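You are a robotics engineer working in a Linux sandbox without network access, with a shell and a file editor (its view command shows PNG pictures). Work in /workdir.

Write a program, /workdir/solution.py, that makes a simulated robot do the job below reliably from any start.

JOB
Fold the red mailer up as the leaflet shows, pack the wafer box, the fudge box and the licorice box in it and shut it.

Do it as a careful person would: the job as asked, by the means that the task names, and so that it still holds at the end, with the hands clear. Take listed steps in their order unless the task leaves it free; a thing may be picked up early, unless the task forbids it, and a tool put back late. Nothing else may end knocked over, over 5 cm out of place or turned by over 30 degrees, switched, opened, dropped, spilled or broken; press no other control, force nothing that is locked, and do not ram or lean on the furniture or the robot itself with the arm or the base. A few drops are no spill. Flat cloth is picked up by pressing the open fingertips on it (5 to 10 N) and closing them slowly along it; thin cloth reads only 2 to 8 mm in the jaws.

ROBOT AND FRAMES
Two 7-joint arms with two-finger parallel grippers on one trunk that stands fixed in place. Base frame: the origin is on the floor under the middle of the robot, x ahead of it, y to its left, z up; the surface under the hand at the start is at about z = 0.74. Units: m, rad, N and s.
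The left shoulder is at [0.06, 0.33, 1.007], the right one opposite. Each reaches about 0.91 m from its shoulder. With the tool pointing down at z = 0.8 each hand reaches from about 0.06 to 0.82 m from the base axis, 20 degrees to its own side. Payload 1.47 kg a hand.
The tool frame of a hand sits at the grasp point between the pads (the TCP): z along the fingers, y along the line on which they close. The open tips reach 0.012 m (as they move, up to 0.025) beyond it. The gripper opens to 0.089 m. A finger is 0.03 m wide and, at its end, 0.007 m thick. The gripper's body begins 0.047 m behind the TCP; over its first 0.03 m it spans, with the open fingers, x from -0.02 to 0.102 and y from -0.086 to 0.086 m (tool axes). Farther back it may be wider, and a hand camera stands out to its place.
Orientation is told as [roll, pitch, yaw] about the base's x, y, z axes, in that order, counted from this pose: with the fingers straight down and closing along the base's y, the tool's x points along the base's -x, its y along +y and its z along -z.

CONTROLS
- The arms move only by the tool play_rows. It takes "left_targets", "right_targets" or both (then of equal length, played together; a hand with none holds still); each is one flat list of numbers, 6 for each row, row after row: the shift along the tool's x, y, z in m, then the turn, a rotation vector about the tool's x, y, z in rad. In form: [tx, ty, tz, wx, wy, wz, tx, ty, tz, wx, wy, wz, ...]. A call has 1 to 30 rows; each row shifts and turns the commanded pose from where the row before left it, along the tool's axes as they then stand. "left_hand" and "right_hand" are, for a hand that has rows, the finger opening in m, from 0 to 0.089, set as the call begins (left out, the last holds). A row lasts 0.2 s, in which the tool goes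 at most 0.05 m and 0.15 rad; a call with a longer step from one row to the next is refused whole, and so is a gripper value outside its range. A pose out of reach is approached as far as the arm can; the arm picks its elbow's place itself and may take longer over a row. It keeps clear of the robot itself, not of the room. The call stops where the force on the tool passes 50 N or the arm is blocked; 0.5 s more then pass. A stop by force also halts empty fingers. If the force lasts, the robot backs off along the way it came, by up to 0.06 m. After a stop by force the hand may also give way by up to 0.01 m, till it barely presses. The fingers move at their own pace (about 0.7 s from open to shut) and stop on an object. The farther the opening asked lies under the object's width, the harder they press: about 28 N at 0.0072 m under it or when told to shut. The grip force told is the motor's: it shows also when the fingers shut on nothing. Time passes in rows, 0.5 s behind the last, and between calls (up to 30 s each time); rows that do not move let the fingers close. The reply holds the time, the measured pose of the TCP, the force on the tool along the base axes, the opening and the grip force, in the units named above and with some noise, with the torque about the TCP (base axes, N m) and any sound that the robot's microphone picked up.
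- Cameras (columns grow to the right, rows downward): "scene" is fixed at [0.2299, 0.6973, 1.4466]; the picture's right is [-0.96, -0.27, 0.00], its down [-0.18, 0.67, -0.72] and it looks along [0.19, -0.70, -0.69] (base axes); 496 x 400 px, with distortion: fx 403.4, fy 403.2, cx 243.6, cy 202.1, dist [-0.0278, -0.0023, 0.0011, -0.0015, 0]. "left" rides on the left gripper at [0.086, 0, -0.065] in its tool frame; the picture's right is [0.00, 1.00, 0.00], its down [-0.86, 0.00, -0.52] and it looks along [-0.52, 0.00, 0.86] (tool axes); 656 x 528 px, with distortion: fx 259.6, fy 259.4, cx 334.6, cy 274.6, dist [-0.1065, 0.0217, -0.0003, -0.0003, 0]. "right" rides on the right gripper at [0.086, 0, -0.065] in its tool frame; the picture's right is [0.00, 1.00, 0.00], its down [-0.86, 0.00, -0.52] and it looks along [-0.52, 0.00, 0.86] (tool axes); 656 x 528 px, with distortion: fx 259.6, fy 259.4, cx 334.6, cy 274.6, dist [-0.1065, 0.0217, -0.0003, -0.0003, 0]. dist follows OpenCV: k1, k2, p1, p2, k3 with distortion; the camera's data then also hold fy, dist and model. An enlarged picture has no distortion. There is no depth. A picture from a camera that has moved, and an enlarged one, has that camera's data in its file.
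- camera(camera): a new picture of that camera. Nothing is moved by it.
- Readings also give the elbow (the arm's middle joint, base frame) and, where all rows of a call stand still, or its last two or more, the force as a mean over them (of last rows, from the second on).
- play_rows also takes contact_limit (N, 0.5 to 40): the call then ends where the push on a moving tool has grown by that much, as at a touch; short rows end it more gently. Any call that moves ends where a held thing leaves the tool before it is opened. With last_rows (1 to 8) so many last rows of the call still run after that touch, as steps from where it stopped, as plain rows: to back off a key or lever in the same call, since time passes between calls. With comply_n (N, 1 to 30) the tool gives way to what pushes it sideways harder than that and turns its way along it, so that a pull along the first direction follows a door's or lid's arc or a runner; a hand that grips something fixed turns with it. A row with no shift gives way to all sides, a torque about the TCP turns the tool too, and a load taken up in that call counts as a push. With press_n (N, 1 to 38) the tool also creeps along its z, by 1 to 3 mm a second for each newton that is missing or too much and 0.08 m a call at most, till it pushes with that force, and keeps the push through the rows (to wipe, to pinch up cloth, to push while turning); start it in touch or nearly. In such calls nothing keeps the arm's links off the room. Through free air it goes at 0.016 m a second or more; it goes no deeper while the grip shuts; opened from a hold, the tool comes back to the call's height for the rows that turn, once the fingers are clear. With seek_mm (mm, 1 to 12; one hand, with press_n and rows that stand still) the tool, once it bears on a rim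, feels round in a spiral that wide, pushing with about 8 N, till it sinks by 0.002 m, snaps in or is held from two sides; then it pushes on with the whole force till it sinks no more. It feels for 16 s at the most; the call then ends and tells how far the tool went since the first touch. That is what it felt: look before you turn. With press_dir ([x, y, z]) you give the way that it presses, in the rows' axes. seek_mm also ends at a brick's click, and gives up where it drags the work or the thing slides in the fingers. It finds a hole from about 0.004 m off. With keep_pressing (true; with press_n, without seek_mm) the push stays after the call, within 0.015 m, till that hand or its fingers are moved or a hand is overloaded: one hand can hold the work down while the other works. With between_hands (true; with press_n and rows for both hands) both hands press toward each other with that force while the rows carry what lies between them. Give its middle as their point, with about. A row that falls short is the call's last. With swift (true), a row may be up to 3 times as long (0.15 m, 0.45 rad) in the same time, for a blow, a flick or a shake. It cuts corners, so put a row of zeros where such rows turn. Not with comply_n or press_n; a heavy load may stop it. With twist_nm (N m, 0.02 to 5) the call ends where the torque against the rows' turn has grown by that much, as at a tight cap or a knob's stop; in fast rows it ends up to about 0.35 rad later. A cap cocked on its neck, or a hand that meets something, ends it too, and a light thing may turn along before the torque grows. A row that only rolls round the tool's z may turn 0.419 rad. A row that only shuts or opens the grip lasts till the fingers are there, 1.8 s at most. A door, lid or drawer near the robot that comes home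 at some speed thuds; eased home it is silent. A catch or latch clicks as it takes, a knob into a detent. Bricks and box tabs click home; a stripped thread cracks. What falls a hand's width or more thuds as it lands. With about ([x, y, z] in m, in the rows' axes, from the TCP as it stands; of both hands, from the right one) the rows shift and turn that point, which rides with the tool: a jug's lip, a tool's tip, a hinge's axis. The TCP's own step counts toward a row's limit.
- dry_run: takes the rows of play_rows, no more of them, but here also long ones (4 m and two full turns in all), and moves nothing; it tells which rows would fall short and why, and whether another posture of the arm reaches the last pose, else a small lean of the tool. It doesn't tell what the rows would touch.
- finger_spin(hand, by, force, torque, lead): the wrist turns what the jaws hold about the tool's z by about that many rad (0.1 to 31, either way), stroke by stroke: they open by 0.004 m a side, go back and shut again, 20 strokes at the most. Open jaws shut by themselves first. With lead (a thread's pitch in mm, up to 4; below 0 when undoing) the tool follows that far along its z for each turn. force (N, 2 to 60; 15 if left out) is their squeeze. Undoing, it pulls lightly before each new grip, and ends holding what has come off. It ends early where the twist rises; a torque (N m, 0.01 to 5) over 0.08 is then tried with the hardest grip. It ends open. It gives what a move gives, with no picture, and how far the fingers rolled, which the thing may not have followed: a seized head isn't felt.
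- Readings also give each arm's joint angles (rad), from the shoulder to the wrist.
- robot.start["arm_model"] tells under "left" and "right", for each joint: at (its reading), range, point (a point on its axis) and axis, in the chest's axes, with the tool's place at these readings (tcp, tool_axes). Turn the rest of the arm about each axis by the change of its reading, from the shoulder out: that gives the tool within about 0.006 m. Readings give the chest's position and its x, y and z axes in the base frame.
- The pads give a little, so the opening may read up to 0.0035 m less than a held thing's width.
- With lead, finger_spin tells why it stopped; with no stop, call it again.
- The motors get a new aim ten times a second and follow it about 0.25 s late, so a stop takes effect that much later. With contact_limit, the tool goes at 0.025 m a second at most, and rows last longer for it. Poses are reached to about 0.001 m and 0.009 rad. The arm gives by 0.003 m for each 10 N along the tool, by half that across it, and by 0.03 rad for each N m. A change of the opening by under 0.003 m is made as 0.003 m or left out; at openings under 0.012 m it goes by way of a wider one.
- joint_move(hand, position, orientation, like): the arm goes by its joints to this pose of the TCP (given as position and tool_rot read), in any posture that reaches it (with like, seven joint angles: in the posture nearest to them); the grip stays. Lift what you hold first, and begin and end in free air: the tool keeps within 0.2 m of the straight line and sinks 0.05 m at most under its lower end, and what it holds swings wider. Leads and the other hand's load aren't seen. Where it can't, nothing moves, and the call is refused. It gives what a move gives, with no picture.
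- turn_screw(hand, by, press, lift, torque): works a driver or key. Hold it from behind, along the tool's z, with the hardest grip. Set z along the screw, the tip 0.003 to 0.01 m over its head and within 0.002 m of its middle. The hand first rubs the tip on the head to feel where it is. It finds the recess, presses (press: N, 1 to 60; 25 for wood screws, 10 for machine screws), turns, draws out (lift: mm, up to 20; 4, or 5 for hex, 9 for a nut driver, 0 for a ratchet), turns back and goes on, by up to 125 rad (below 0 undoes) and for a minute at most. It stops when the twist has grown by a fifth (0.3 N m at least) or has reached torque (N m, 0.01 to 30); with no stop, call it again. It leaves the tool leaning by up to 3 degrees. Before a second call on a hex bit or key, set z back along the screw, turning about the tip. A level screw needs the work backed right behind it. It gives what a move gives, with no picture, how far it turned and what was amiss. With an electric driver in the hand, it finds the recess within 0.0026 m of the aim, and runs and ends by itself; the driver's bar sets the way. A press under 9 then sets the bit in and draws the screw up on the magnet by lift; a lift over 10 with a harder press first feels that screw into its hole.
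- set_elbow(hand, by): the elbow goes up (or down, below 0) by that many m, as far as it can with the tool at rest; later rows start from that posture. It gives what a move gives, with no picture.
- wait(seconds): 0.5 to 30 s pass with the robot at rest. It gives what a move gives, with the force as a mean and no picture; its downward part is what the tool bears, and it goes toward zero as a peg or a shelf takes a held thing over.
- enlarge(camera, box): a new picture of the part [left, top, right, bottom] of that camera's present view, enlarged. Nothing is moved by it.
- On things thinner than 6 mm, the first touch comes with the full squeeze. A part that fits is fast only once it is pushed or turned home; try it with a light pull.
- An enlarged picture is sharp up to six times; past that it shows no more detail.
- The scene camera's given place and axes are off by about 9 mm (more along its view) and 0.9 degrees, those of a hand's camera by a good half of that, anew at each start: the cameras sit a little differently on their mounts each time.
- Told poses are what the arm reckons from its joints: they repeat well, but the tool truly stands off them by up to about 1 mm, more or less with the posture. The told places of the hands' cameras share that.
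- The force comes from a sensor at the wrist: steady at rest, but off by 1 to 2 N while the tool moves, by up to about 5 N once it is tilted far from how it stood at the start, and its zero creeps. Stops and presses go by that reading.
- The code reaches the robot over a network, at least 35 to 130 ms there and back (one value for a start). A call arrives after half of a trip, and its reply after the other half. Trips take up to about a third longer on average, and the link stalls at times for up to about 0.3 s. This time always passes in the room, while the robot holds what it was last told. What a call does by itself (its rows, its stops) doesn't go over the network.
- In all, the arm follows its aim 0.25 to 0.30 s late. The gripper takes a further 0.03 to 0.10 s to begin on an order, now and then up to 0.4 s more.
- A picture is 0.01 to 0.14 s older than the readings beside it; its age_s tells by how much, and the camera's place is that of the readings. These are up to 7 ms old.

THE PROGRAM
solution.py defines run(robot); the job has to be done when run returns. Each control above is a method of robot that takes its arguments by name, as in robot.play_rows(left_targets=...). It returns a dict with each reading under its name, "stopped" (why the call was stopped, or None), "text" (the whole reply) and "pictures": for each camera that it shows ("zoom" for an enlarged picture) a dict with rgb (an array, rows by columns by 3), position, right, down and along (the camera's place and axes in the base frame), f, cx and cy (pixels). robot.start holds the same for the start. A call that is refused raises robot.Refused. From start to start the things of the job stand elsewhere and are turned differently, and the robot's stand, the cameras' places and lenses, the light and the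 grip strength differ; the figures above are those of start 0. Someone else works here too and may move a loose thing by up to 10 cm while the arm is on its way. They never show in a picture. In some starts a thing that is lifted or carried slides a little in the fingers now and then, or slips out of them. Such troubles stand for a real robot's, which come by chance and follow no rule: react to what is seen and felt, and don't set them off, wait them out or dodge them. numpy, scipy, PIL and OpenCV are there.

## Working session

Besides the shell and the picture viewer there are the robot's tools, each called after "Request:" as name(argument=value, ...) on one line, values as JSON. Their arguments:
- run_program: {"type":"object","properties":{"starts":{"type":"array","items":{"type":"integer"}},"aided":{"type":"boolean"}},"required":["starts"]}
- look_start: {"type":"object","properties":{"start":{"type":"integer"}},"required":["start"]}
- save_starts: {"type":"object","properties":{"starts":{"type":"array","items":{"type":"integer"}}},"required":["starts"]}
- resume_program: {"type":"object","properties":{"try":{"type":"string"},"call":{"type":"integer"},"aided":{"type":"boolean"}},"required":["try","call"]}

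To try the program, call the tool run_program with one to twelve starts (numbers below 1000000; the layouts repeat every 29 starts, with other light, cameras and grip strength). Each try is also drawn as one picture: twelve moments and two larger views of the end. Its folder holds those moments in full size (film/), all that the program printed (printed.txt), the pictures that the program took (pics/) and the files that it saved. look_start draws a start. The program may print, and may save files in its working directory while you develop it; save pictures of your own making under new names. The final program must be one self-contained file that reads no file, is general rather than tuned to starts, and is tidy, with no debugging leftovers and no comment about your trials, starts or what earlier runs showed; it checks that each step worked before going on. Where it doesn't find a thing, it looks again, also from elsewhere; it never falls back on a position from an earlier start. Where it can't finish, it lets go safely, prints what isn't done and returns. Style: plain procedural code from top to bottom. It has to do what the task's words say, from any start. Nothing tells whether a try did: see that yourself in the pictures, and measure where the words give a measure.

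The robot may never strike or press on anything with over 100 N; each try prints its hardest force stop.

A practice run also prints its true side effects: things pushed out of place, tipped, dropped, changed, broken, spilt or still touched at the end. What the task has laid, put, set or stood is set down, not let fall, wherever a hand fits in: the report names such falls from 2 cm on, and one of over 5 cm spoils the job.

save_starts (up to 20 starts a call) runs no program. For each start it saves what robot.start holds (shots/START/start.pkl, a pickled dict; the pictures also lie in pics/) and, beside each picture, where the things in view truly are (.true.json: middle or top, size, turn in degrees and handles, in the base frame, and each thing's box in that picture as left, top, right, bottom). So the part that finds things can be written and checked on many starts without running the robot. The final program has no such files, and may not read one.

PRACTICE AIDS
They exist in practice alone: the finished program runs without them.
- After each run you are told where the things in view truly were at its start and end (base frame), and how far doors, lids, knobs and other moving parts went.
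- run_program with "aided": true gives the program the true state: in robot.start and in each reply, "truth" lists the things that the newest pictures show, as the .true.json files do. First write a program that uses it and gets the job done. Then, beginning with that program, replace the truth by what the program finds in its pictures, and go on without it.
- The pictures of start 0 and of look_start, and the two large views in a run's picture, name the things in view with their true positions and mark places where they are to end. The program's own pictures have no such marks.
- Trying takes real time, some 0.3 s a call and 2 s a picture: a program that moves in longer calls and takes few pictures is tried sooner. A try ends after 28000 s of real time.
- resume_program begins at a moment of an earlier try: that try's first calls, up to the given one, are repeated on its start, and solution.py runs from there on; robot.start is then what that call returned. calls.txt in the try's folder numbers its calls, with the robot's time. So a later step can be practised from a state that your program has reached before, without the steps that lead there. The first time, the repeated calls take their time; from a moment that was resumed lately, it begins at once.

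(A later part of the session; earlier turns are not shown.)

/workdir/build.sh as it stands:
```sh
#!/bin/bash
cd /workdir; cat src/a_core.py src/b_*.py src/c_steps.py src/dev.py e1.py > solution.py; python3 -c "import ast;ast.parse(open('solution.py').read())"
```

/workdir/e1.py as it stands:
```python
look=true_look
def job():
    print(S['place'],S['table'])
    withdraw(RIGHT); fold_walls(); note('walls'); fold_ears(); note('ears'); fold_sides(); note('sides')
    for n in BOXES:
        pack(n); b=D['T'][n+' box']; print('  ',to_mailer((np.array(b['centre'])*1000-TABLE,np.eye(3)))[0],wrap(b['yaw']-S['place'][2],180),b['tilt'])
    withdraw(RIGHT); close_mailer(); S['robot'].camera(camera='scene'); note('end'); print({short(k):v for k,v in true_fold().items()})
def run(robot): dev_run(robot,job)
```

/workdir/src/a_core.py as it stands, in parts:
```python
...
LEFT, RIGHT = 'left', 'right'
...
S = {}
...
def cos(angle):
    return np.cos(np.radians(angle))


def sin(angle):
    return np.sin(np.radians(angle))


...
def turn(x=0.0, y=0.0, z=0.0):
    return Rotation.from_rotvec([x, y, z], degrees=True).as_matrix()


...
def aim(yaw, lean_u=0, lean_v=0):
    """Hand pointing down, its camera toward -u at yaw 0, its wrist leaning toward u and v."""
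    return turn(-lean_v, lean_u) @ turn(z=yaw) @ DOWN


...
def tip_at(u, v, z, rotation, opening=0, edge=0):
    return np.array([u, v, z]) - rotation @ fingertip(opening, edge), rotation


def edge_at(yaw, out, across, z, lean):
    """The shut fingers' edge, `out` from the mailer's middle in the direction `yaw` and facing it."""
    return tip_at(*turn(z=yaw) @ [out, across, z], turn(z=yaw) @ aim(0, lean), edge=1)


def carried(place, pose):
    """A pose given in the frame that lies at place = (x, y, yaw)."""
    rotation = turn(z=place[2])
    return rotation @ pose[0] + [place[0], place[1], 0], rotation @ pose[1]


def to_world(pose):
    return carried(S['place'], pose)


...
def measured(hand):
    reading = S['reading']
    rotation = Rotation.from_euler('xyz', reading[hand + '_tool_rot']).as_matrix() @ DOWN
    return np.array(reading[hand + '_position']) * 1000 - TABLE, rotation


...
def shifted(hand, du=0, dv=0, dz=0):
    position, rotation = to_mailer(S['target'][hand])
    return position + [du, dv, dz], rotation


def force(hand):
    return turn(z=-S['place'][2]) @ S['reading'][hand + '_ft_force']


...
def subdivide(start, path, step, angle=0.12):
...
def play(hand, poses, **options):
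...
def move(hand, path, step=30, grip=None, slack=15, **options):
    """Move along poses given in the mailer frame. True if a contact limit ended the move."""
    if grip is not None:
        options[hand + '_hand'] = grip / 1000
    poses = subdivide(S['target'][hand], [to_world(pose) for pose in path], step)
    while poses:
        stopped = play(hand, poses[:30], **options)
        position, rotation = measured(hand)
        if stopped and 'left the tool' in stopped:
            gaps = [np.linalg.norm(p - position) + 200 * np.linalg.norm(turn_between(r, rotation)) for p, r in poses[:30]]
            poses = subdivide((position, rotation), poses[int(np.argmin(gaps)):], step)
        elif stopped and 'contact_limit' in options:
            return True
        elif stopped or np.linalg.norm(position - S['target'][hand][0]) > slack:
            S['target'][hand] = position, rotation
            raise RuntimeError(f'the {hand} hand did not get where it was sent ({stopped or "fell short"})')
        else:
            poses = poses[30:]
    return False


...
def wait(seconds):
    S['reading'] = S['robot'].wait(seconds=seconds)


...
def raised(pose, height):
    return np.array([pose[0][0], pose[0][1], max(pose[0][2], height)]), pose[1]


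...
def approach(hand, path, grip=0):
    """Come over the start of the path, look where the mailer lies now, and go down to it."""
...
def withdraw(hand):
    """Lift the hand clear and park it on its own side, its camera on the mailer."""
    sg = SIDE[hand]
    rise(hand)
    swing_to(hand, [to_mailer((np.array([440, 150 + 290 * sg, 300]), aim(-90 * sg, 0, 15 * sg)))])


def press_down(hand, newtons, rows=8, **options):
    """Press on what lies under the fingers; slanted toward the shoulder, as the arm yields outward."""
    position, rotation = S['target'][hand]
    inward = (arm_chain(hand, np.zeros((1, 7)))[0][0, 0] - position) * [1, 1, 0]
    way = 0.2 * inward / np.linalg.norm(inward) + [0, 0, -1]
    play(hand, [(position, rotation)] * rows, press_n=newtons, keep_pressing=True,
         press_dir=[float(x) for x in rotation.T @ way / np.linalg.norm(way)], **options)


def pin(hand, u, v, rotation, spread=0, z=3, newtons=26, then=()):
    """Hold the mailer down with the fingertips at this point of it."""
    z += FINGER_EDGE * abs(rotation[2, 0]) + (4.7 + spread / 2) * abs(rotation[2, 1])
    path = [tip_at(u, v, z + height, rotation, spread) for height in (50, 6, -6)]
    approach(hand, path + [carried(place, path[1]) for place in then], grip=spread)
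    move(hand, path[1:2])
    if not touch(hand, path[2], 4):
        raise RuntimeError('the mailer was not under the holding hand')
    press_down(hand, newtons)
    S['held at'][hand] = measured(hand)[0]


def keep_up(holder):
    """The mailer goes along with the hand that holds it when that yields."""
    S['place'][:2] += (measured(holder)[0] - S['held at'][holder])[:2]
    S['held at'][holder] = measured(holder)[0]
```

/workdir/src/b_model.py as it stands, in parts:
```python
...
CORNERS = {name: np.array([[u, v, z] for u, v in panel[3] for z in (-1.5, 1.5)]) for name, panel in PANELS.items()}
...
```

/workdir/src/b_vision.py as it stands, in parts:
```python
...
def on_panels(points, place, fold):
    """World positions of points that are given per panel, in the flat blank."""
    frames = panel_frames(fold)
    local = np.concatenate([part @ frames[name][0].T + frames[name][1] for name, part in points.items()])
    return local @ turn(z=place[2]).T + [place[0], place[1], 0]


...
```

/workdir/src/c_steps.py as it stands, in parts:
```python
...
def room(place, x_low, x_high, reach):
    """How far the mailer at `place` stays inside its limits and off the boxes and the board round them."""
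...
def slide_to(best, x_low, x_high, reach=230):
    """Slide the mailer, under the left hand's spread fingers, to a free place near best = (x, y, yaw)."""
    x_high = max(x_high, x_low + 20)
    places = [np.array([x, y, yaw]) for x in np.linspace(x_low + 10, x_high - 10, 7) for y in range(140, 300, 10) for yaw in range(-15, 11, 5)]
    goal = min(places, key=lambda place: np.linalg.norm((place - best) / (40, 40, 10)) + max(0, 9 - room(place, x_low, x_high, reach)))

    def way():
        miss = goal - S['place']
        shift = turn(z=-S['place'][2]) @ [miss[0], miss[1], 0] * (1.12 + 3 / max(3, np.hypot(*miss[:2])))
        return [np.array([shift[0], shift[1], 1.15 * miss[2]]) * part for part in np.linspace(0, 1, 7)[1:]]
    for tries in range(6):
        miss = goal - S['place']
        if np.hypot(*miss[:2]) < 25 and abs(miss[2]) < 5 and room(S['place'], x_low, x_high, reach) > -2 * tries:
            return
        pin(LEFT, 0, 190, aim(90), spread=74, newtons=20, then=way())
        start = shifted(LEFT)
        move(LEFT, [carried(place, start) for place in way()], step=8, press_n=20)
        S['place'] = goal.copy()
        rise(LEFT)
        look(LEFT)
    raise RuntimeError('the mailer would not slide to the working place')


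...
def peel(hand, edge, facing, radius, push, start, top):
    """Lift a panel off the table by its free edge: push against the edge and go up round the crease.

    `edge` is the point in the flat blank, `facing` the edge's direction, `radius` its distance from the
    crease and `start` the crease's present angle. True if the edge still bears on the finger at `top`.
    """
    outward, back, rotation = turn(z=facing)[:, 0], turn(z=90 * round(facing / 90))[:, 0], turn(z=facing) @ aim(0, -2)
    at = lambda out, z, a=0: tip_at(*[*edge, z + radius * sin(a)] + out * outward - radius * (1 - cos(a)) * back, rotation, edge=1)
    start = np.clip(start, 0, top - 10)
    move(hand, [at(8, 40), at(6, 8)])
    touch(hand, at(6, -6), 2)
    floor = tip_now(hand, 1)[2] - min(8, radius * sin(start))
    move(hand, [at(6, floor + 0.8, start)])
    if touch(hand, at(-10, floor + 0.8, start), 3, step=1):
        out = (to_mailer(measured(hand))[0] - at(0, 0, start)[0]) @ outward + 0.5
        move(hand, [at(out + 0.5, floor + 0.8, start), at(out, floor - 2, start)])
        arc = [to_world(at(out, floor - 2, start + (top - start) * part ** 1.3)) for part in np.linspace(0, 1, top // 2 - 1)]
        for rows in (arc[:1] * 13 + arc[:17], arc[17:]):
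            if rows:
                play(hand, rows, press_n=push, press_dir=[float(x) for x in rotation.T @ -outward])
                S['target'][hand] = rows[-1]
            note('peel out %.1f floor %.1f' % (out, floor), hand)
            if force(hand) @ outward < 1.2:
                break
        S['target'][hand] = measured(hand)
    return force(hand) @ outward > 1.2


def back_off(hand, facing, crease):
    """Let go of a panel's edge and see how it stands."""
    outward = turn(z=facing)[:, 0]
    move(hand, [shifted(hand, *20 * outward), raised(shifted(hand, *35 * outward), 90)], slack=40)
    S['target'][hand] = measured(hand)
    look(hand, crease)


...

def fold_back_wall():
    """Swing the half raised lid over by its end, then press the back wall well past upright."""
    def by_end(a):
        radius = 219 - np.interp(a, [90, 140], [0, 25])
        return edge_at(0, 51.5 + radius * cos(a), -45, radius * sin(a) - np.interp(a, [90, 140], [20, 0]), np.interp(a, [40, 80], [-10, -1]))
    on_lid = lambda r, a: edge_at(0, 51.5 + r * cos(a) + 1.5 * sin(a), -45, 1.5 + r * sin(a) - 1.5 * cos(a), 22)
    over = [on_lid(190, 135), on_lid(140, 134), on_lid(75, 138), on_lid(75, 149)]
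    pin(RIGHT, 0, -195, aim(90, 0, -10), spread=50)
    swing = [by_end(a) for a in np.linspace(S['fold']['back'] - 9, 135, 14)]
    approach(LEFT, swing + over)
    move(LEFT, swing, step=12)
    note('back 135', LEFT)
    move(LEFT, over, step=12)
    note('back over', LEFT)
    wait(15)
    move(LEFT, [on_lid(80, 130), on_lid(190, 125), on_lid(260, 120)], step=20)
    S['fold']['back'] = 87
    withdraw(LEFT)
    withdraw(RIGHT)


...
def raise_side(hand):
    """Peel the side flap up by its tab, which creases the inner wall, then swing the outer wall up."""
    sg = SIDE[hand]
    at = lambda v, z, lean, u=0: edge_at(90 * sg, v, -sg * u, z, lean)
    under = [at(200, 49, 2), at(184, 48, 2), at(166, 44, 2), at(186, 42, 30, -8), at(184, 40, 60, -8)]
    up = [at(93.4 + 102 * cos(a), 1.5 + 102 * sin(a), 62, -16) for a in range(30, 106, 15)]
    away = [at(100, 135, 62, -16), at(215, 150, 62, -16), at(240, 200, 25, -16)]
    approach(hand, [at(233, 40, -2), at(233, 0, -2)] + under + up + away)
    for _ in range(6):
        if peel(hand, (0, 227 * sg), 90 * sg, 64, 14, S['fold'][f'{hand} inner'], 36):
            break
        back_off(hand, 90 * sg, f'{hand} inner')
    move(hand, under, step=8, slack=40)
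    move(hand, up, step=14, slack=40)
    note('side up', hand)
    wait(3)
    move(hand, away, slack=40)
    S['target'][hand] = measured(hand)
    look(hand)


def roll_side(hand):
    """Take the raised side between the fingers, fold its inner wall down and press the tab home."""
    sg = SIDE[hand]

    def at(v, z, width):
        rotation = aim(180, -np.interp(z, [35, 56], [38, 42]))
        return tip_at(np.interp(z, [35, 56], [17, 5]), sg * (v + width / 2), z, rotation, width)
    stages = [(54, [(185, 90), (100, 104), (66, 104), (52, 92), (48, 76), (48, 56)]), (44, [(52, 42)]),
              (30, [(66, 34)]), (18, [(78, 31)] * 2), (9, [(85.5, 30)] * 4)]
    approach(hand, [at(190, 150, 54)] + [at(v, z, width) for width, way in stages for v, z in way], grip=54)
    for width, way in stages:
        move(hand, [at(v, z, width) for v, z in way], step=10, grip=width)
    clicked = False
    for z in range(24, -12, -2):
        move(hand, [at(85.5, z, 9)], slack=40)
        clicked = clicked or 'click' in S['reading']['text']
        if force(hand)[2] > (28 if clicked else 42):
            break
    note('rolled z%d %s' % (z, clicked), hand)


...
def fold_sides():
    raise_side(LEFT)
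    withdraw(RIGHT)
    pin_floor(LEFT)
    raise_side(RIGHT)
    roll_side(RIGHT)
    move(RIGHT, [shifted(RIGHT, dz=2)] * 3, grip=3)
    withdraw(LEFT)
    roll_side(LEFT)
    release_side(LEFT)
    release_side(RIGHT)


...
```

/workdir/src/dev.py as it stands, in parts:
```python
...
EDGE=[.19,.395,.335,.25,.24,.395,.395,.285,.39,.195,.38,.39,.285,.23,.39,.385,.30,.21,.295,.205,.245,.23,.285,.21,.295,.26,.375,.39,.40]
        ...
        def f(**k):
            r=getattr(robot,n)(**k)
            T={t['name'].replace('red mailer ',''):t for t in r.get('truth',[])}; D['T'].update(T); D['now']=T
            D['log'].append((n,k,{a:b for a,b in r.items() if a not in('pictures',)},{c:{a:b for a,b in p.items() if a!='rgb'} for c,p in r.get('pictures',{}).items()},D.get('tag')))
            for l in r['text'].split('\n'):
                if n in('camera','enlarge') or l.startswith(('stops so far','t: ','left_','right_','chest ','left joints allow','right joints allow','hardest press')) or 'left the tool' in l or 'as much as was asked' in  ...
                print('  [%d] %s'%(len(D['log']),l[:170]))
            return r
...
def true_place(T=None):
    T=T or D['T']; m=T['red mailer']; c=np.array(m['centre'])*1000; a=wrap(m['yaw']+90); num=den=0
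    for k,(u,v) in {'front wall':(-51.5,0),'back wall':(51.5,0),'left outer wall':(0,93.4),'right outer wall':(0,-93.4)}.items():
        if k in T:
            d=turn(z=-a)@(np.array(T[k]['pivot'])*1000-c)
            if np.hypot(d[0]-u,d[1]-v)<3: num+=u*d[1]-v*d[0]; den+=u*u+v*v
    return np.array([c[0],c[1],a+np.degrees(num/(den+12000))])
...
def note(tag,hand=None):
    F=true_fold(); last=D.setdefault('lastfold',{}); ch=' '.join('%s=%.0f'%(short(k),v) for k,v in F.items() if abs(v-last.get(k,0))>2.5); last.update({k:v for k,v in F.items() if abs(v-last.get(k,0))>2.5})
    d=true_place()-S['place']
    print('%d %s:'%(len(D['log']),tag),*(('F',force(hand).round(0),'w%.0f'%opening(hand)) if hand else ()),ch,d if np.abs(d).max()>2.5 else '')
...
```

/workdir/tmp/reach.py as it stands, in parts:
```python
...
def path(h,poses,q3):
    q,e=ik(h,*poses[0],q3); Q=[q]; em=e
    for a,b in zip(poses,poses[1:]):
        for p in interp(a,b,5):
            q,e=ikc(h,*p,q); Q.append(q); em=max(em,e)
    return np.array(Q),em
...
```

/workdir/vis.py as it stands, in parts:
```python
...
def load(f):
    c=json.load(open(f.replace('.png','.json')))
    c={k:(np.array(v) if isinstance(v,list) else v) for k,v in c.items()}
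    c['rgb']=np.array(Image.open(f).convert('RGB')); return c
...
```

View /workdir/runs/080_start1/film.png

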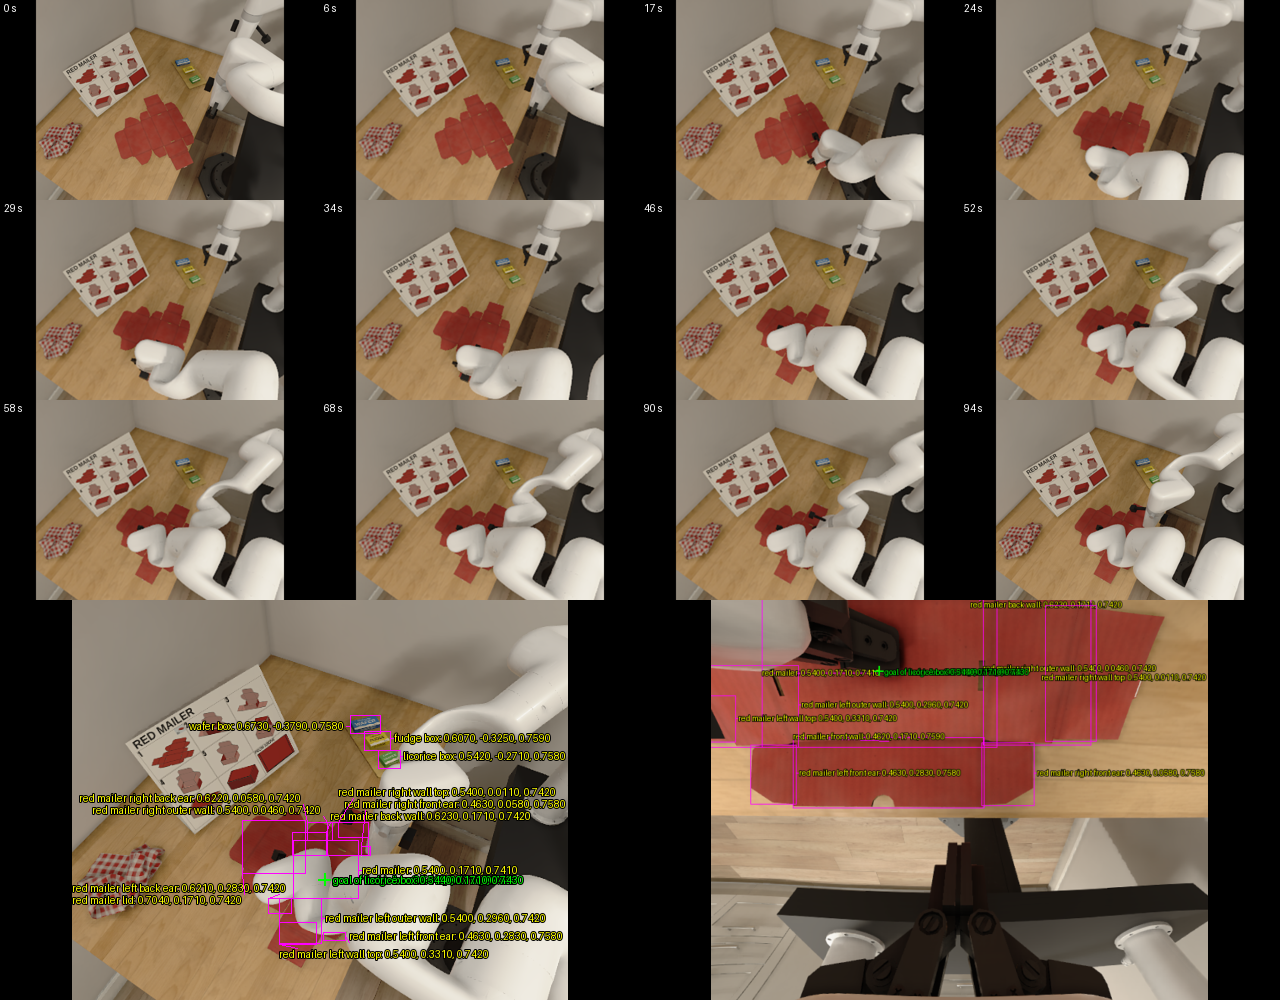

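```bash
cd /workdir && ls runs/080_start1/film runs/080_start1/pics; python3 - <<'EOF'
import pickle,numpy as np
np.set_printoptions(precision=1,suppress=True,linewidth=200)
L=pickle.load(open('/workdir/runs/080_start1/log.pkl','rb'))
n,k,r,p,t=L[10]; print(np.reshape(k['left_targets'],(-1,6))*1000); print(r['text'])
for t in r['truth'][:16]: print(t['name'],t['centre'],t.get('now'))
EOF
```

```text
runs/080_start1/film:
00_0s.png
01_6s.png
02_17s.png
03_24s.png
04_29s.png
05_34s.png
06_46s.png
07_52s.png
08_58s.png
09_68s.png
10_90s.png
11_94s.png

runs/080_start1/pics:
000_left.json
000_left.png
000_right.json
000_right.png
000_scene.json
000_scene.png
006_left.json
006_left.png
018_left.json
018_left.png
021_left.json
021_left.png
031_left.json
031_left.png
035_left.json
035_left.png
044_right.json
044_right.png
[[ -2.6   2.6   0.6  24.2   3.4 -25.1]
 [ -1.9  -6.9  -0.   -0.3  -0.1  34.2]
 [ -2.2  -6.8  -0.   -0.3  -0.1  34.2]
 [ -2.4  -6.7  -0.   -0.3  -0.1  34.2]
 [ -2.6  -6.6  -0.   -0.3  -0.1  34.2]
 [ -2.9  -6.5  -0.   -0.3  -0.1  34.2]
 [ -2.   -6.4  -0.   -0.3  -0.1  34.2]
 [ -2.2  -6.4  -0.   -0.3  -0.1  34.2]
 [ -2.4  -6.3  -0.   -0.3  -0.1  34.2]
 [ -2.6  -6.2  -0.   -0.3  -0.1  34.2]
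 [ -2.8  -6.1  -0.   -0.3  -0.1  34.2]
 [ -2.4  -7.5  -0.   -0.4  -0.1  42.7]
 [ -2.7  -7.4  -0.   -0.4  -0.1  42.7]
 [ -3.   -7.3  -0.   -0.4  -0.1  42.7]
 [ -3.4  -7.2  -0.   -0.4  -0.1  42.7]
 [ -2.3  -7.   -0.   -0.4  -0.1  42.7]
 [ -2.6  -6.9  -0.   -0.4  -0.1  42.7]
 [ -2.9  -6.8  -0.   -0.4  -0.1  42.7]
 [ -3.1  -6.7  -0.   -0.4  -0.1  42.7]]
t: 23.9
left_position: [0.5564, 0.3665, 0.7361]
left_tool_rot: [-0.003, 0.006, 1.434]
left_ft_force: [-3.4, -1.6, 9.0]
left_wrist_torque: [0.01, 0.0, 0.04]
left_gripper_width: 0.0797
left_gripper_force: 3.7
left_joint angles: [-0.141, 0.489, 0.065, 2.131, -0.049, 0.52, -1.751]
left_elbow: [0.2429, 0.3531, 1.241]
right_position: [0.4396, -0.1398, 1.0401]
right_tool_rot: [-0.002, -0.262, 1.574]
right_ft_force: [0.4, 0.1, 0.5]
right_wrist_torque: [-0.04, 0.05, 0.01]
right_gripper_width: 0.0888
right_gripper_force: 0.1
right_joint angles: [-0.712, -0.442, 0.873, 2.11, 0.611, 1.34, 1.536]
right_elbow: [0.0151, -0.238, 1.2859]
left joints allow a turn about the tool's z of: [1.92, -5.585]
chest position: [-0.0002, -0.0002, 1.0072]
chest axes: [[1.0, 0.0, 0.0002], [0.0, 1.0, 0.0001], [-0.0002, -0.0001, 1.0]]
red mailer [0.541, 0.166, 0.742] None
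wafer box [0.673, -0.379, 0.758] NoneTraceback (most recent call last):
  File "<stdin>", line 5, in <module>
KeyError: 'centre'
```

```bash
cd /workdir && python3 -c "
from PIL import Image
a=Image.open('runs/080_start1/film/02_17s.png');b=Image.open('runs/080_start1/film/03_24s.png');print(a.size)
w,h=a.size;M=Image.new('RGB',(2*w,h));M.paste(a,(0,0));M.paste(b,(w,0));M.save('tmp/x.png')"; python3 tmp/lg.py 079 8 14;python3 tmp/lg.py 078 8 14
```

```text
(640, 400)
8 play_ l n7 c4 tip[ -0.  189.1  -4.5] F[0. 0. 1.] w74 M[559.  110.   51.1]  
9 play_ l n8 p20 tip[  0.3 189.   -6.1] F[-2.  4. 21.] w77  
10 play_ l n28 p20 tip[ 11.1 190.6  -5.6] F[-1. -0.  4.] w73 M[542.  125.   30.8]  
11 play_ l n18 p20 tip[ 22.  189.   -7.1] F[-6. -5. 19.] w77 M[531.  176.   -1.1]  
12 play_ l n3  tip[ 19.9 191.7  59.1] F[-0. -0.  0.] w74  
13 camer  slide_to:fold_walls
14 play_ l n1  tip[ 19.9 191.6  68.1] F[-0.  0.  0.] w74  
8 play_ l n7 c4 tip[ -0.3 190.   -4.4] F[-1.  0.  1.] w74 M[559. 110.  51.]  
9 play_ l n8 p20 tip[ -0.6 190.5  -6. ] F[-2.  4. 21.] w77  
10 play_ l n28 p20 tip[  2.2 190.5  -4.3] F[-0.  0.  3.] w73 M[550.  117.   37.1]  
11 play_ l n23 p20 tip[ 19.6 187.5  -7. ] F[-7. -4. 18.] w76 M[542.  177.    1.7]  
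12 play_ l n3  tip[ 16.3 189.8  58.3] F[ 0. -0.  0.] w73  
13 camer  slide_to:fold_walls
14 play_ l n1  tip[ 17.  190.1  68.4] F[0. 0. 0.] w73  
```

View /workdir/tmp/x.png

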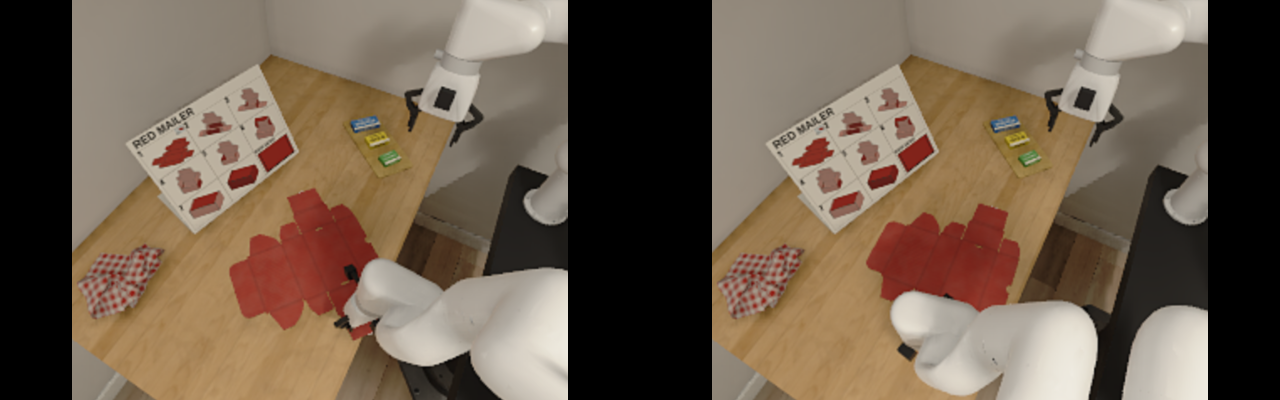

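```bash
cd /workdir && python3 - <<'EOF'
s=open('src/c_steps.py').read()
# two-stage lift
a=s.index("def back_off"); b=s.index("def fold_back_wall")
s=s[:a]+'''def lift_edge(hand, edge, facing, radius, push, crease, top):
    """Peel a panel till it stays off the table, then once more with the fingers well under its edge."""
    outward = turn(z=facing)[:, 0]
    for _ in range(8):
        start = S['fold'][crease]
        ajar = radius * sin(start) > 4.5
        if peel(hand, edge, facing, radius, push, start, top if ajar else 34) and ajar:
            return
        move(hand, [shifted(hand, *20 * outward), raised(shifted(hand, *35 * outward), 90)], slack=40)
        S['target'][hand] = measured(hand)
        look(hand, crease)
    raise RuntimeError(f'the {crease} panel did not come off the table')


def fold_front_wall():
    pin(LEFT, 15, -20, aim(180, 10, 35), newtons=28, brace=-10)
    over = [edge_at(180, 51.5 + 48 * cos(a) + 1.5 * sin(a), 68, 1.5 + 48 * sin(a) - 1.5 * cos(a), (a - 90) / 2)
            for a in range(90, 154, 7)]
    approach(RIGHT, [edge_at(180, 120, 20, z, -2) for z in (40, 0)] + over)
    lift_edge(RIGHT, (-114, -20), 180, 62.5, 13, 'front', 54)
    move(RIGHT, [shifted(RIGHT, du=20, dz=4)], step=5, slack=40)
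    note('front up', RIGHT)
    keep_up(LEFT)
    S['target'][RIGHT] = measured(RIGHT)
    move(RIGHT, over)
    note('front over', RIGHT)
    wait(15)
    move(RIGHT, over[::-1] + [edge_at(180, 72, 68, 52, 0), edge_at(180, 82, 68, 120, 0)])
    S['fold']['front'] = 87
    look(RIGHT, 'front')
    withdraw(RIGHT)
    withdraw(LEFT)


def start_back_wall():
    """Raise the back wall by the rear edge of a lid wing; farther out, the lid's crease would give first."""
    at = lambda a, under, lean: tip_at(53 + 144 * cos(a), 115, 144 * sin(a) - under, aim(19, 0, lean), edge=1)
    up = [at(42, 8, 0), at(52, 9, 5), at(62, 10, 12), at(74, 12, 15), at(86, 12, 15)]
    pin(RIGHT, 0, 45, aim(0, -8, -20))
    approach(LEFT, [at(0, -40, 0), at(0, 0, 0)] + up)
    lift_edge(LEFT, (195.7, 115), 19, 144, 9, 'back', 34)
    move(LEFT, up, step=10, slack=40)
    note('back up', LEFT)
    wait(3)
    move(LEFT, [shifted(LEFT, du=15, dv=50), shifted(LEFT, du=15, dv=110, dz=40)], slack=40)
    S['target'][LEFT] = measured(LEFT)
    look(LEFT, 'back')
    withdraw(RIGHT)


'''+s[b:]
s=s.replace('''    for _ in range(6):
        if peel(hand, (0, 227 * sg), 90 * sg, 64, 14, S['fold'][f'{hand} inner'], 36):
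            break
        back_off(hand, 90 * sg, f'{hand} inner')
''','''    lift_edge(hand, (0, 227 * sg), 90 * sg, 64, 14, f'{hand} inner', 40)
''')
s=s.replace('''            if rows:
                play(hand, rows, press_n=push, press_dir=[float(x) for x in rotation.T @ -outward])
                S['target'][hand] = rows[-1]
            note('peel out %.1f floor %.1f' % (out, floor), hand)
            if force(hand) @ outward < 1.2:
                break
''','''            if rows:
                play(hand, rows, press_n=push, press_dir=[float(x) for x in rotation.T @ -outward])
                S['target'][hand] = rows[-1]
            if force(hand) @ outward < 1.2:
                break
        note('peel out %.1f floor %.1f' % (out, floor), hand)
''')
# slide
a=s.index("    def way():"); b=s.index("        S['place'] = goal.copy()")
s=s[:a]+'''    def way():
        miss = goal - S['place']
        miss = miss / max(1, np.hypot(*miss[:2]) / 110, abs(miss[2]) / 35)
        shift = turn(z=-S['place'][2]) @ [miss[0], miss[1], 0] * (1.12 + 3 / max(3, np.hypot(*miss[:2])))
        return [np.array([shift[0], shift[1], 1.15 * miss[2]]) * part for part in np.linspace(0, 1, 7)[1:]]
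    for tries in range(7):
        miss = goal - S['place']
        if np.hypot(*miss[:2]) < 25 and abs(miss[2]) < 5 and room(S['place'], x_low, x_high, reach) > -2 * tries:
            return
        pin(LEFT, 0, 60 if S['fold']['front'] < 5 else 190, aim(90), spread=62, newtons=20, then=way())
        start = shifted(LEFT)
        move(LEFT, [carried(place, start) for place in way()], step=7, press_n=20)
        note('slid', LEFT)
'''+s[b:].replace("        S['place'] = goal.copy()\n","        S['place'] = S['place'] + (goal - S['place']) / max(1, np.hypot(*miss[:2]) / 110, abs(miss[2]) / 35)\n")
s=s.replace('''    clicked = False
    for z in range(24, -12, -2):
        move(hand, [at(85.5, z, 9)], slack=40)
        clicked = clicked or 'click' in S['reading']['text']
        if force(hand)[2] > (28 if clicked else 42):
            break
''','''    clicked = 0
    for z in range(24, -16, -2):
        move(hand, [at(85.5, z, 9)], slack=45)
        clicked += clicked > 0 or 'click' in S['reading']['text']
        if clicked > 3 or force(hand)[2] > 42:
            break
''').replace("move(RIGHT, [shifted(RIGHT, dz=2)] * 3, grip=3)","move(RIGHT, [shifted(RIGHT, dz=5)] * 3, grip=3, slack=45)")
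open('src/c_steps.py','w').write(s)
s=open('src/a_core.py').read()
s=s.replace('''            poses = subdivide((position, rotation), poses[int(np.argmin(gaps)):], step)
''','''            poses = [(position, rotation)] * 6 * ('press_n' in options) + subdivide((position, rotation), poses[int(np.argmin(gaps)):], step)
''')
s=s.replace('''def press_down(hand, newtons, rows=8, **options):''','''def press_down(hand, newtons, brace=0):''')
s=s.replace('''    play(hand, [(position, rotation)] * rows, press_n=newtons, keep_pressing=True,
         press_dir=[float(x) for x in rotation.T @ way / np.linalg.norm(way)], **options)''','''    rows = [(position, rotation)] * 8 + [to_world(shifted(hand, du=brace))] * 4 * (brace != 0)
    play(hand, rows, press_n=newtons, keep_pressing=True, press_dir=[float(x) for x in rotation.T @ way / np.linalg.norm(way)])''')
s=s.replace("newtons=26, then=()):","newtons=26, brace=0, then=()):").replace("    press_down(hand, newtons)\n","    press_down(hand, newtons, brace)\n")
open('src/a_core.py','w').write(s)
EOF
./build.sh
```

```text
(no output)
```

Request:
run_program(starts=[1,20], aided=true)

```text
start 1: the program ran to its end; ended at 98 s after 79 calls; force stops 0; side effects: none; picture: runs/081_start1/film.png
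truly, at the start (base frame, m): red mailer middle [0.559, 0.11, 0.741], turned -39.0 degrees; wafer box middle [0.673, -0.379, 0.758], turned -134.0 degrees; red mailer inside top [0.562, 0.113, 0.743], turned -39.0 degrees; fudge box middle [0.607, -0.325, 0.759], turned -129.0 degrees; licorice box middle [0.542, -0.271, 0.758], turned -124.0 degrees; red mailer left front ear middle [0.421, 0.117, 0.741], turned to -0.0 degrees (shut 90.0, open 0.0); red mailer front wall middle [0.507, 0.045, 0.741], turned to 0.0 degrees (shut 90.0, open 0.0); red mailer left outer wall middle [0.462, 0.188, 0.741], turned to -0.0 degrees (shut 90.0, open 0.0); red mailer left wall top middle [0.435, 0.21, 0.741], turned to -0.0 degrees (shut 90.0, open 0.0); red mailer left inner wall middle [0.409, 0.231, 0.741], turned to -0.0 degrees (shut 90.0, open 0.0); red mailer left back ear middle [0.523, 0.244, 0.741], turned to 0.0 degrees (shut 90.0, open 0.0); red mailer right front ear middle [0.596, -0.025, 0.741], turned to -0.0 degrees (shut 90.0, open 0.0); red mailer back wall middle [0.612, 0.174, 0.741], turned to -0.0 degrees (shut 90.0, open 0.0); treat board middle [0.607, -0.325, 0.744], turned -129.0 degrees; red mailer right outer wall middle [0.657, 0.031, 0.741], turned to -0.0 degrees (shut 90.0, open 0.0); red mailer left lid wing middle [0.581, 0.303, 0.741], turned to 0.0 degrees (shut 90.0, open 0.0)
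truly, at the end (base frame, m): red mailer middle [0.555, 0.172, 0.742], turned -68.0 degrees; wafer box middle [0.673, -0.379, 0.758], turned -134.0 degrees; red mailer inside top [0.559, 0.173, 0.743], turned -68.0 degrees; fudge box middle [0.607, -0.325, 0.759], turned -129.0 degrees; licorice box middle [0.542, -0.271, 0.758], turned -124.0 degrees; red mailer left outer wall middle [0.509, 0.288, 0.742], turned to 0.0 degrees (shut 90.0, open 0.0); red mailer left back ear middle [0.59, 0.306, 0.742], turned to 0.0 degrees (shut 90.0, open 0.0); red mailer left front ear middle [0.438, 0.246, 0.742], turned to 0.0 degrees (shut 90.0, open 0.0); red mailer left wall top middle [0.496, 0.32, 0.742], turned to -0.0 degrees (shut 90.0, open 0.0); red mailer back wall middle [0.632, 0.202, 0.742], turned to 0.0 degrees (shut 90.0, open 0.0); red mailer front wall middle [0.478, 0.141, 0.742], turned to 0.1 degrees (shut 90.0, open 0.0); red mailer left inner wall middle [0.484, 0.352, 0.742], turned to -0.0 degrees (shut 90.0, open 0.0); red mailer left lid wing middle [0.669, 0.33, 0.742], turned to 0.0 degrees (shut 90.0, open 0.0); red mailer lid middle [0.708, 0.232, 0.742], turned to -0.0 degrees (shut 90.0, open 0.0); red mailer right outer wall middle [0.601, 0.055, 0.742], turned to 0.0 degrees (shut 90.0, open 0.0); red mailer right back ear middle [0.672, 0.097, 0.742], turned to 0.0 degrees (shut 90.0, open 0.0)
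truly, parts that move: red mailer left front ear turns from 90 (shut) to 0 (open) degrees: -0 at the start, -0 to -0 on the way, 0 at the end; red mailer front wall turns from 90 (shut) to 0 (open) degrees: 0 at the start, 0 to 0.1 on the way, 0.1 at the end; red mailer left outer wall turns from 90 (shut) to 0 (open) degrees: -0 at the start, -0 to -0 on the way, 0 at the end; red mailer left wall top turns from 90 (shut) to 0 (open) degrees: -0 at the start, -0 to -0 on the way, -0 at the end; red mailer left inner wall turns from 90 (shut) to 0 (open) degrees: -0 at the start, -0 to -0 on the way, -0 at the end; red mailer left back ear turns from 90 (shut) to 0 (open) degrees: 0 at the start, 0 to 0 on the way, 0 at the end; red mailer right front ear turns from 90 (shut) to 0 (open) degrees: -0 at the start, -0 to -0 on the way, 0 at the end; red mailer back wall turns from 90 (shut) to 0 (open) degrees: -0 at the start, -0 to -0 on the way, 0 at the end
[559.  110.   51.1] (395.0, 845.0)
10 slid: F [-4. -3. 14.] w65  [ -3.   45.  -19.9]
  moved [13.4  4.9 15.1] -> [556.  156.   31.2]
21 slid: F [-2. -2. 14.] w64  [ 0.  11.  -7.4]
  moved [21.  -2.  23.7] -> [556.  168.   23.7]
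32 slid: F [-1. -2. 16.] w65  
  moved [20. -1. 23.] -> [555. 169.  23.]
43 slid: F [-2. -2. 16.] w65  
  moved [21.   0.  22.2] -> [556.  170.   22.2]
54 slid: F [-1. -0. 16.] w65  
  moved [21.   1.  21.9] -> [556.  171.   21.9]
65 slid: F [-0. -1. 16.] w65  
  moved [20.   1.  21.8] -> [555.  171.   21.8]
76 slid: F [-3. -0. 17.] w65  
  moved [20.   2.  21.7] -> [555.  172.   21.7]
FAILED RuntimeError('the mailer would not slide to the working place') ['job:884', 'fold_walls:816', 'slide_to:487']

start 20: the program ran to its end; ended at 701 s after 348 calls; force stops 0; side effects: treat licorice is still touched; picture: runs/081_start20/film.png
truly, at the start (base frame, m): red mailer middle [0.392, 0.153, 0.741], turned -77.0 degrees; wafer box middle [0.333, -0.378, 0.758], turned 145.0 degrees; red mailer inside top [0.396, 0.154, 0.743], turned -77.0 degrees; fudge box middle [0.376, -0.304, 0.759], turned 150.0 degrees; licorice box middle [0.418, -0.231, 0.758], turned 155.0 degrees; treat board middle [0.376, -0.304, 0.744], turned 150.0 degrees; red mailer back wall middle [0.473, 0.171, 0.741], turned to -0.0 degrees (shut 90.0, open 0.0); red mailer right back ear middle [0.496, 0.061, 0.741], turned to 0.0 degrees (shut 90.0, open 0.0); red mailer right outer wall middle [0.419, 0.031, 0.741], turned to -0.0 degrees (shut 90.0, open 0.0); red mailer right wall top middle [0.427, -0.003, 0.741], turned to -0.0 degrees (shut 90.0, open 0.0); red mailer lid middle [0.552, 0.189, 0.741], turned to -0.0 degrees (shut 90.0, open 0.0); red mailer right lid wing middle [0.575, 0.087, 0.741], turned to 0.0 degrees (shut 90.0, open 0.0); red mailer front wall middle [0.311, 0.135, 0.741], turned to 0.0 degrees (shut 90.0, open 0.0); red mailer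 right front ear middle [0.337, 0.025, 0.741], turned to -0.0 degrees (shut 90.0, open 0.0); red mailer right inner wall middle [0.434, -0.036, 0.741], turned to -0.0 degrees (shut 90.0, open 0.0); red mailer left back ear middle [0.446, 0.281, 0.741], turned to 0.0 degrees (shut 90.0, open 0.0)
truly, at the end (base frame, m): red mailer middle [0.499, 0.175, 0.741], turned -94.0 degrees; wafer box middle [0.333, -0.378, 0.758], turned 145.0 degrees; red mailer inside top [0.503, 0.175, 0.743], turned -94.0 degrees; fudge box middle [0.376, -0.304, 0.759], turned 150.0 degrees; licorice box middle [0.419, -0.231, 0.869], turned 155.0 degrees; treat board middle [0.376, -0.304, 0.744], turned 150.0 degrees; red mailer left lid wing middle [0.56, 0.276, 0.854], turned to -1.4 degrees (shut 90.0, open 0.0); red mailer left wall top middle [0.505, 0.265, 0.804], turned to 92.6 degrees (shut 90.0, open 0.0); red mailer tuck flap middle [0.553, 0.171, 0.932], turned to 1.1 degrees (shut 90.0, open 0.0); red mailer left front ear middle [0.476, 0.267, 0.772], turned to 89.5 degrees (shut 90.0, open 0.0); red mailer left outer wall middle [0.505, 0.268, 0.773], turned to 89.6 degrees (shut 90.0, open 0.0); red mailer right lid wing middle [0.545, 0.066, 0.854], turned to -1.2 degrees (shut 90.0, open 0.0); red mailer left inner wall middle [0.505, 0.261, 0.774], turned to 86.7 degrees (shut 90.0, open 0.0); red mailer left back ear middle [0.534, 0.263, 0.772], turned to 89.5 degrees (shut 90.0, open 0.0); red mailer right wall top middle [0.492, 0.085, 0.805], turned to 88.4 degrees (shut 90.0, open 0.0); red mailer right outer wall middle [0.492, 0.081, 0.773], turned to 89.6 degrees (shut 90.0, open 0.0)
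truly, parts that move: red mailer back wall turns from 90 (shut) to 0 (open) degrees: -0 at the start, -0 to 145.5 on the way, 89.3 at the end; red mailer right back ear turns from 90 (shut) to 0 (open) degrees: 0 at the start, -21.4 to 172 on the way, 89.5 at the end; red mailer right outer wall turns from 90 (shut) to 0 (open) degrees: -0 at the start, -0 to 90.5 on the way, 89.6 at the end; red mailer right wall top turns from 90 (shut) to 0 (open) degrees: -0 at the start, -0.2 to 89.7 on the way, 88.4 at the end; red mailer lid turns from 90 (shut) to 0 (open) degrees: -0 at the start, -0.8 to 12.9 on the way, -0.7 at the end; red mailer right lid wing turns from 90 (shut) to 0 (open) degrees: 0 at the start, -2.2 to 0.8 on the way, -1.2 at the end; red mailer front wall turns from 90 (shut) to 0 (open) degrees: 0 at the start, 0 to 147.9 on the way, 89.3 at the end; red mailer right front ear turns from 90 (shut) to 0 (open) degrees: -0 at the start, -31.9 to 165.5 on the way, 89.4 at the end
[392.  153.   12.7] (245.0, 695.0)
10 slid: F [-6. -5. 19.] w65  [10.  18.  -8.7]
  moved [2. 1. 4.] -> [402. 171.   4.]
30 peel out 0.5 floor -0.2: F [-12.  -2.   2.] w0 front=29 
39 peel out 1.0 floor -8.0: F [-8. -1.  4.] w0 front=55 
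40 front up: F [-4.  1.  2.] w0 front=77 
41 front over: F [-10.  -4.  13.] w0 front=145 rfe=-20 lfe=-20 
  moved [-7.  0.  0.] -> [395. 172.   4.]
65 peel out -0.0 floor 0.1: F [0. 0. 0.] w0 front=88 rfe=-16 lfe=-16 
73 peel out -0.0 floor -1.1: F [5. 0. 0.] w0 back=23 lid=13 lw=13 
81 peel out 0.3 floor -7.5: F [5. 0. 1.] w0  
82 back up: F [2. 0. 1.] w0 back=79 lid=8 
100 back 135: F [1. 0. 0.] w0 back=131 lw=0 
101 back over: F [ 2.  3. 14.] w0 back=141 rbe=-6 
116 slid: F [-7.  1. 18.] w64 back=80 rbe=-9 lid=1 lbe=-9 [ 95.  -5. -10.]
  moved [-13.5  -3.   -6.1] -> [489.  167.   -6.1]
127 slid: F [ 2. -3. 17.] w65  
  moved [-12.5  -3.   -6. ] -> [490. 167.  -6.]
138 slid: F [ 0. -3. 19.] w65  
  moved [-11.5  -3.   -5.7] -> [491.  167.   -5.7]
149 slid: F [ 1. -3. 18.] w65  
  moved [-10.5  -3.   -5. ] -> [492. 167.  -5.]
152 walls:  
170 ear: F [-3.  1.  2.] w9 back=92 rbe=172 
183 ear: F [-1.  0.  0.] w8 back=85 rbe=99 rfe=165 [2.  5.  1.2]
208 ear: F [-1.  1.  2.] w9 back=92 rfe=95 lbe=169 
220 ear: F [2. 0. 0.] w10 back=86 lbe=97 lfe=167 
224 ears: lfe=96 
234 peel out 0.3 floor 0.0: F [-2. 12.  5.] w0 lt=13 li=20 
243 peel out 0.3 floor -5.3: F [0. 5. 2.] w0 li=34 
245 side up: F [1. 2. 5.] w0 lo=91 li=69 
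267 peel out 0.9 floor 0.2: F [ -1. -12.   6.] w0 rt=13 ri=19 lo=48 lt=1 li=38 
275 peel out 0.8 floor -4.1: F [ -1. -12.   6.] w0 ri=22 
284 peel out 0.4 floor -6.3: F [ 1. -4.  2.] w0 ri=35 
286 side up: F [ 0. -1.  5.] w0 ro=90 ri=62 
  [307] heard: click
310 rolled z4 4: F [-4. -6. 25.] w10 back=88 rbe=90 rt=88 rfe=90 ri=93 
  [329] heard: click
332 rolled z8 4: F [-9.  4. 32.] w10 lbe=90 lo=90 lfe=90 lt=94 li=87 
340 sides:  
347 picked licorice: F [ 0.  1. -0.] w40  
FAILED Refused('it found no way there; nothing moved') ['job:886', 'pack:756', 'swing_to:224', 'f:837', 'call:68', '_answer:54']
```

```bash
cd /workdir && python3 - <<'EOF'
import pickle,numpy as np
np.set_printoptions(precision=3,suppress=True,linewidth=200)
for d,idx in (('081_start1',(8,9,19,20,30,31,41,42)),('081_start20',(114,115,125,126)),('079_start1',(8,9,10))):
  L=pickle.load(open('/workdir/runs/%s/log.pkl'%d,'rb'))
  for i in idx:
    n,k,r,p,t=L[i]; rows=np.reshape(k['left_targets'],(-1,6)); m=[t for t in r['truth'] if t['name']=='red mailer'][0]
    print(i+1,r['t'],r['left_position'],r['left_tool_rot'],r['left_ft_force'],r['left_wrist_torque'],r['left_gripper_width'],len(rows),rows.sum(0)[[0,1,5]],m['centre'][:2],m['yaw']+90,(r['stopped'] or '')[:18])
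EOF
```

```text
9 16.4 [0.5132, 0.1482, 0.7614] [0.002, 0.009, 2.464] [-5.3, 2.2, 20.8] [0.08, 0.31, 0.0] 0.0644 8 [0. 0. 0.] [0.56, 0.109] 51.0 
10 20.0 [0.5302, 0.2137, 0.7561] [-0.007, 0.007, 1.756] [0.0, -4.9, 13.6] [-0.04, -0.01, -0.02] 0.0652 12 [-0.049 -0.052  0.702] [0.556, 0.155] 31.0 
20 30.4 [0.5254, 0.2074, 0.7616] [-0.003, 0.004, 2.116] [-5.1, 2.0, 21.9] [-0.05, 0.36, -0.01] 0.064 8 [0. 0. 0.] [0.556, 0.156] 31.0 
21 32.9 [0.5359, 0.229, 0.7573] [-0.005, 0.002, 1.485] [-0.8, -3.4, 13.5] [-0.03, -0.02, -0.05] 0.0644 6 [-0.021 -0.018  0.626] [0.556, 0.167] 24.0 
31 43.6 [0.5329, 0.2231, 0.7615] [0.0, 0.003, 1.983] [-5.1, 1.8, 22.0] [-0.02, 0.42, -0.03] 0.0648 8 [0. 0. 0.] [0.556, 0.168] 24.0 
32 45.9 [0.5357, 0.2277, 0.7589] [-0.007, 0.0, 1.513] [-0.5, -2.0, 15.9] [-0.01, 0.01, 0.22] 0.0652 6 [-0.006 -0.003  0.476] [0.556, 0.169] 23.0 
42 56.3 [0.5323, 0.2247, 0.7614] [0.002, 0.004, 1.971] [-5.2, 1.5, 21.8] [0.01, 0.45, 0.0] 0.0644 8 [0. 0. 0.] [0.555, 0.169] 23.0 
43 58.1 [0.5354, 0.2275, 0.7593] [-0.007, -0.002, 1.513] [-0.7, -2.5, 16.3] [0.03, 0.03, 0.23] 0.0648 6 [-0.005 -0.003  0.461] [0.556, 0.17] 22.0 
115 253.7 [0.3811, 0.3619, 0.7624] [0.0, -0.003, 1.637] [-2.3, 1.9, 21.3] [-0.08, 0.28, 0.04] 0.0649 8 [0. 0. 0.] [0.394, 0.172] 4.0 
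116 259.1 [0.5168, 0.3585, 0.7625] [0.01, -0.002, 1.553] [-7.3, 0.0, 17.9] [-0.08, 0.61, -0.03] 0.0645 24 [ 0.006 -0.14   0.08 ] [0.489, 0.167] -6.0 
126 274.4 [0.5101, 0.3552, 0.7623] [-0.005, -0.002, 1.466] [-4.1, -0.4, 21.3] [-0.04, 0.4, 0.04] 0.0649 8 [0. 0. 0.] [0.489, 0.167] -6.0 
127 276.2 [0.5081, 0.3581, 0.762] [-0.024, 0.002, 1.567] [1.4, -3.3, 16.7] [-0.06, -0.03, -0.23] 0.0649 6 [-0.005  0.005 -0.122] [0.49, 0.167] -6.0 
9 16.5 [0.4121, 0.2291, 0.7581] [0.004, 0.003, 2.463] [-4.0, 1.0, 21.2] [-0.01, 0.21, -0.02] 0.0769 8 [0. 0. 0.] [0.559, 0.11] 51.0 
10 19.5 [0.4545, 0.2948, 0.7586] [0.033, 0.003, 2.088] [-0.5, -0.4, 4.1] [0.06, 0.19, 0.0] 0.0732 28 [-0.068 -0.195  1.025] [0.542, 0.125] 31.0 stopped in row 13 
11 23.7 [0.5571, 0.3645, 0.7571] [0.019, 0.002, 1.449] [-6.5, -4.4, 19.0] [0.05, 0.85, 0.29] 0.0771 18 [-0.048 -0.119  0.65 ] [0.531, 0.176] -1.0 
```

```bash
cd /workdir && cat > tmp/q1.py <<'EOF'
import sys; sys.path.insert(0,'/workdir')
from off import *
for k in range(29):
    T={t['name'].replace('red mailer ',''):t for f in glob.glob('/workdir/shots/%d/pics/*.true.json'%k) for t in (lambda j:j if isinstance(j,list) else j.get('things',j))(json.load(open(f)))}
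    p=true_place(T); P=on_panels(CORNERS,p,S['fold']); f=np.array([carried(p,(np.array([u,190,0.]),np.eye(3)))[0] for u in(-40,40)])
    b=T.get('treat board'); 
    print(k,p,'edge',EDGE[k],'minx-edge %.0f'%(P[:,0].min()-1000*EDGE[k]),'fing %.0f'%(f[:,0].min()-1000*EDGE[k]),f.mean(0)[:2],'board',np.array(b['centre'][:2])*1000,b['yaw'])
EOF
python3 tmp/q1.py
```

```text
0 [318.  139.   -2.2] edge 0.19 minx-edge 11 fing 95 [325.3 328.9] board [ 445. -258.] 149.0
1 [559.  110.   51.1] edge 0.395 minx-edge -39 fing -9 [411.2 229.3] board [ 607. -325.] -129.0Traceback (most recent call last):
  File "/workdir/tmp/q1.py", line 7, in <module>
    print(k,p,'edge',EDGE[k],'minx-edge %.0f'%(P[:,0].min()-1000*EDGE[k]),'fing %.0f'%(f[:,0].min()-1000*EDGE[k]),f.mean(0)[:2],'board',np.array(b['centre'][:2])*1000,b['yaw'])
                                                                                                                                                 ~^^^^^^^^^^
TypeError: 'NoneType' object is not subscriptable
```

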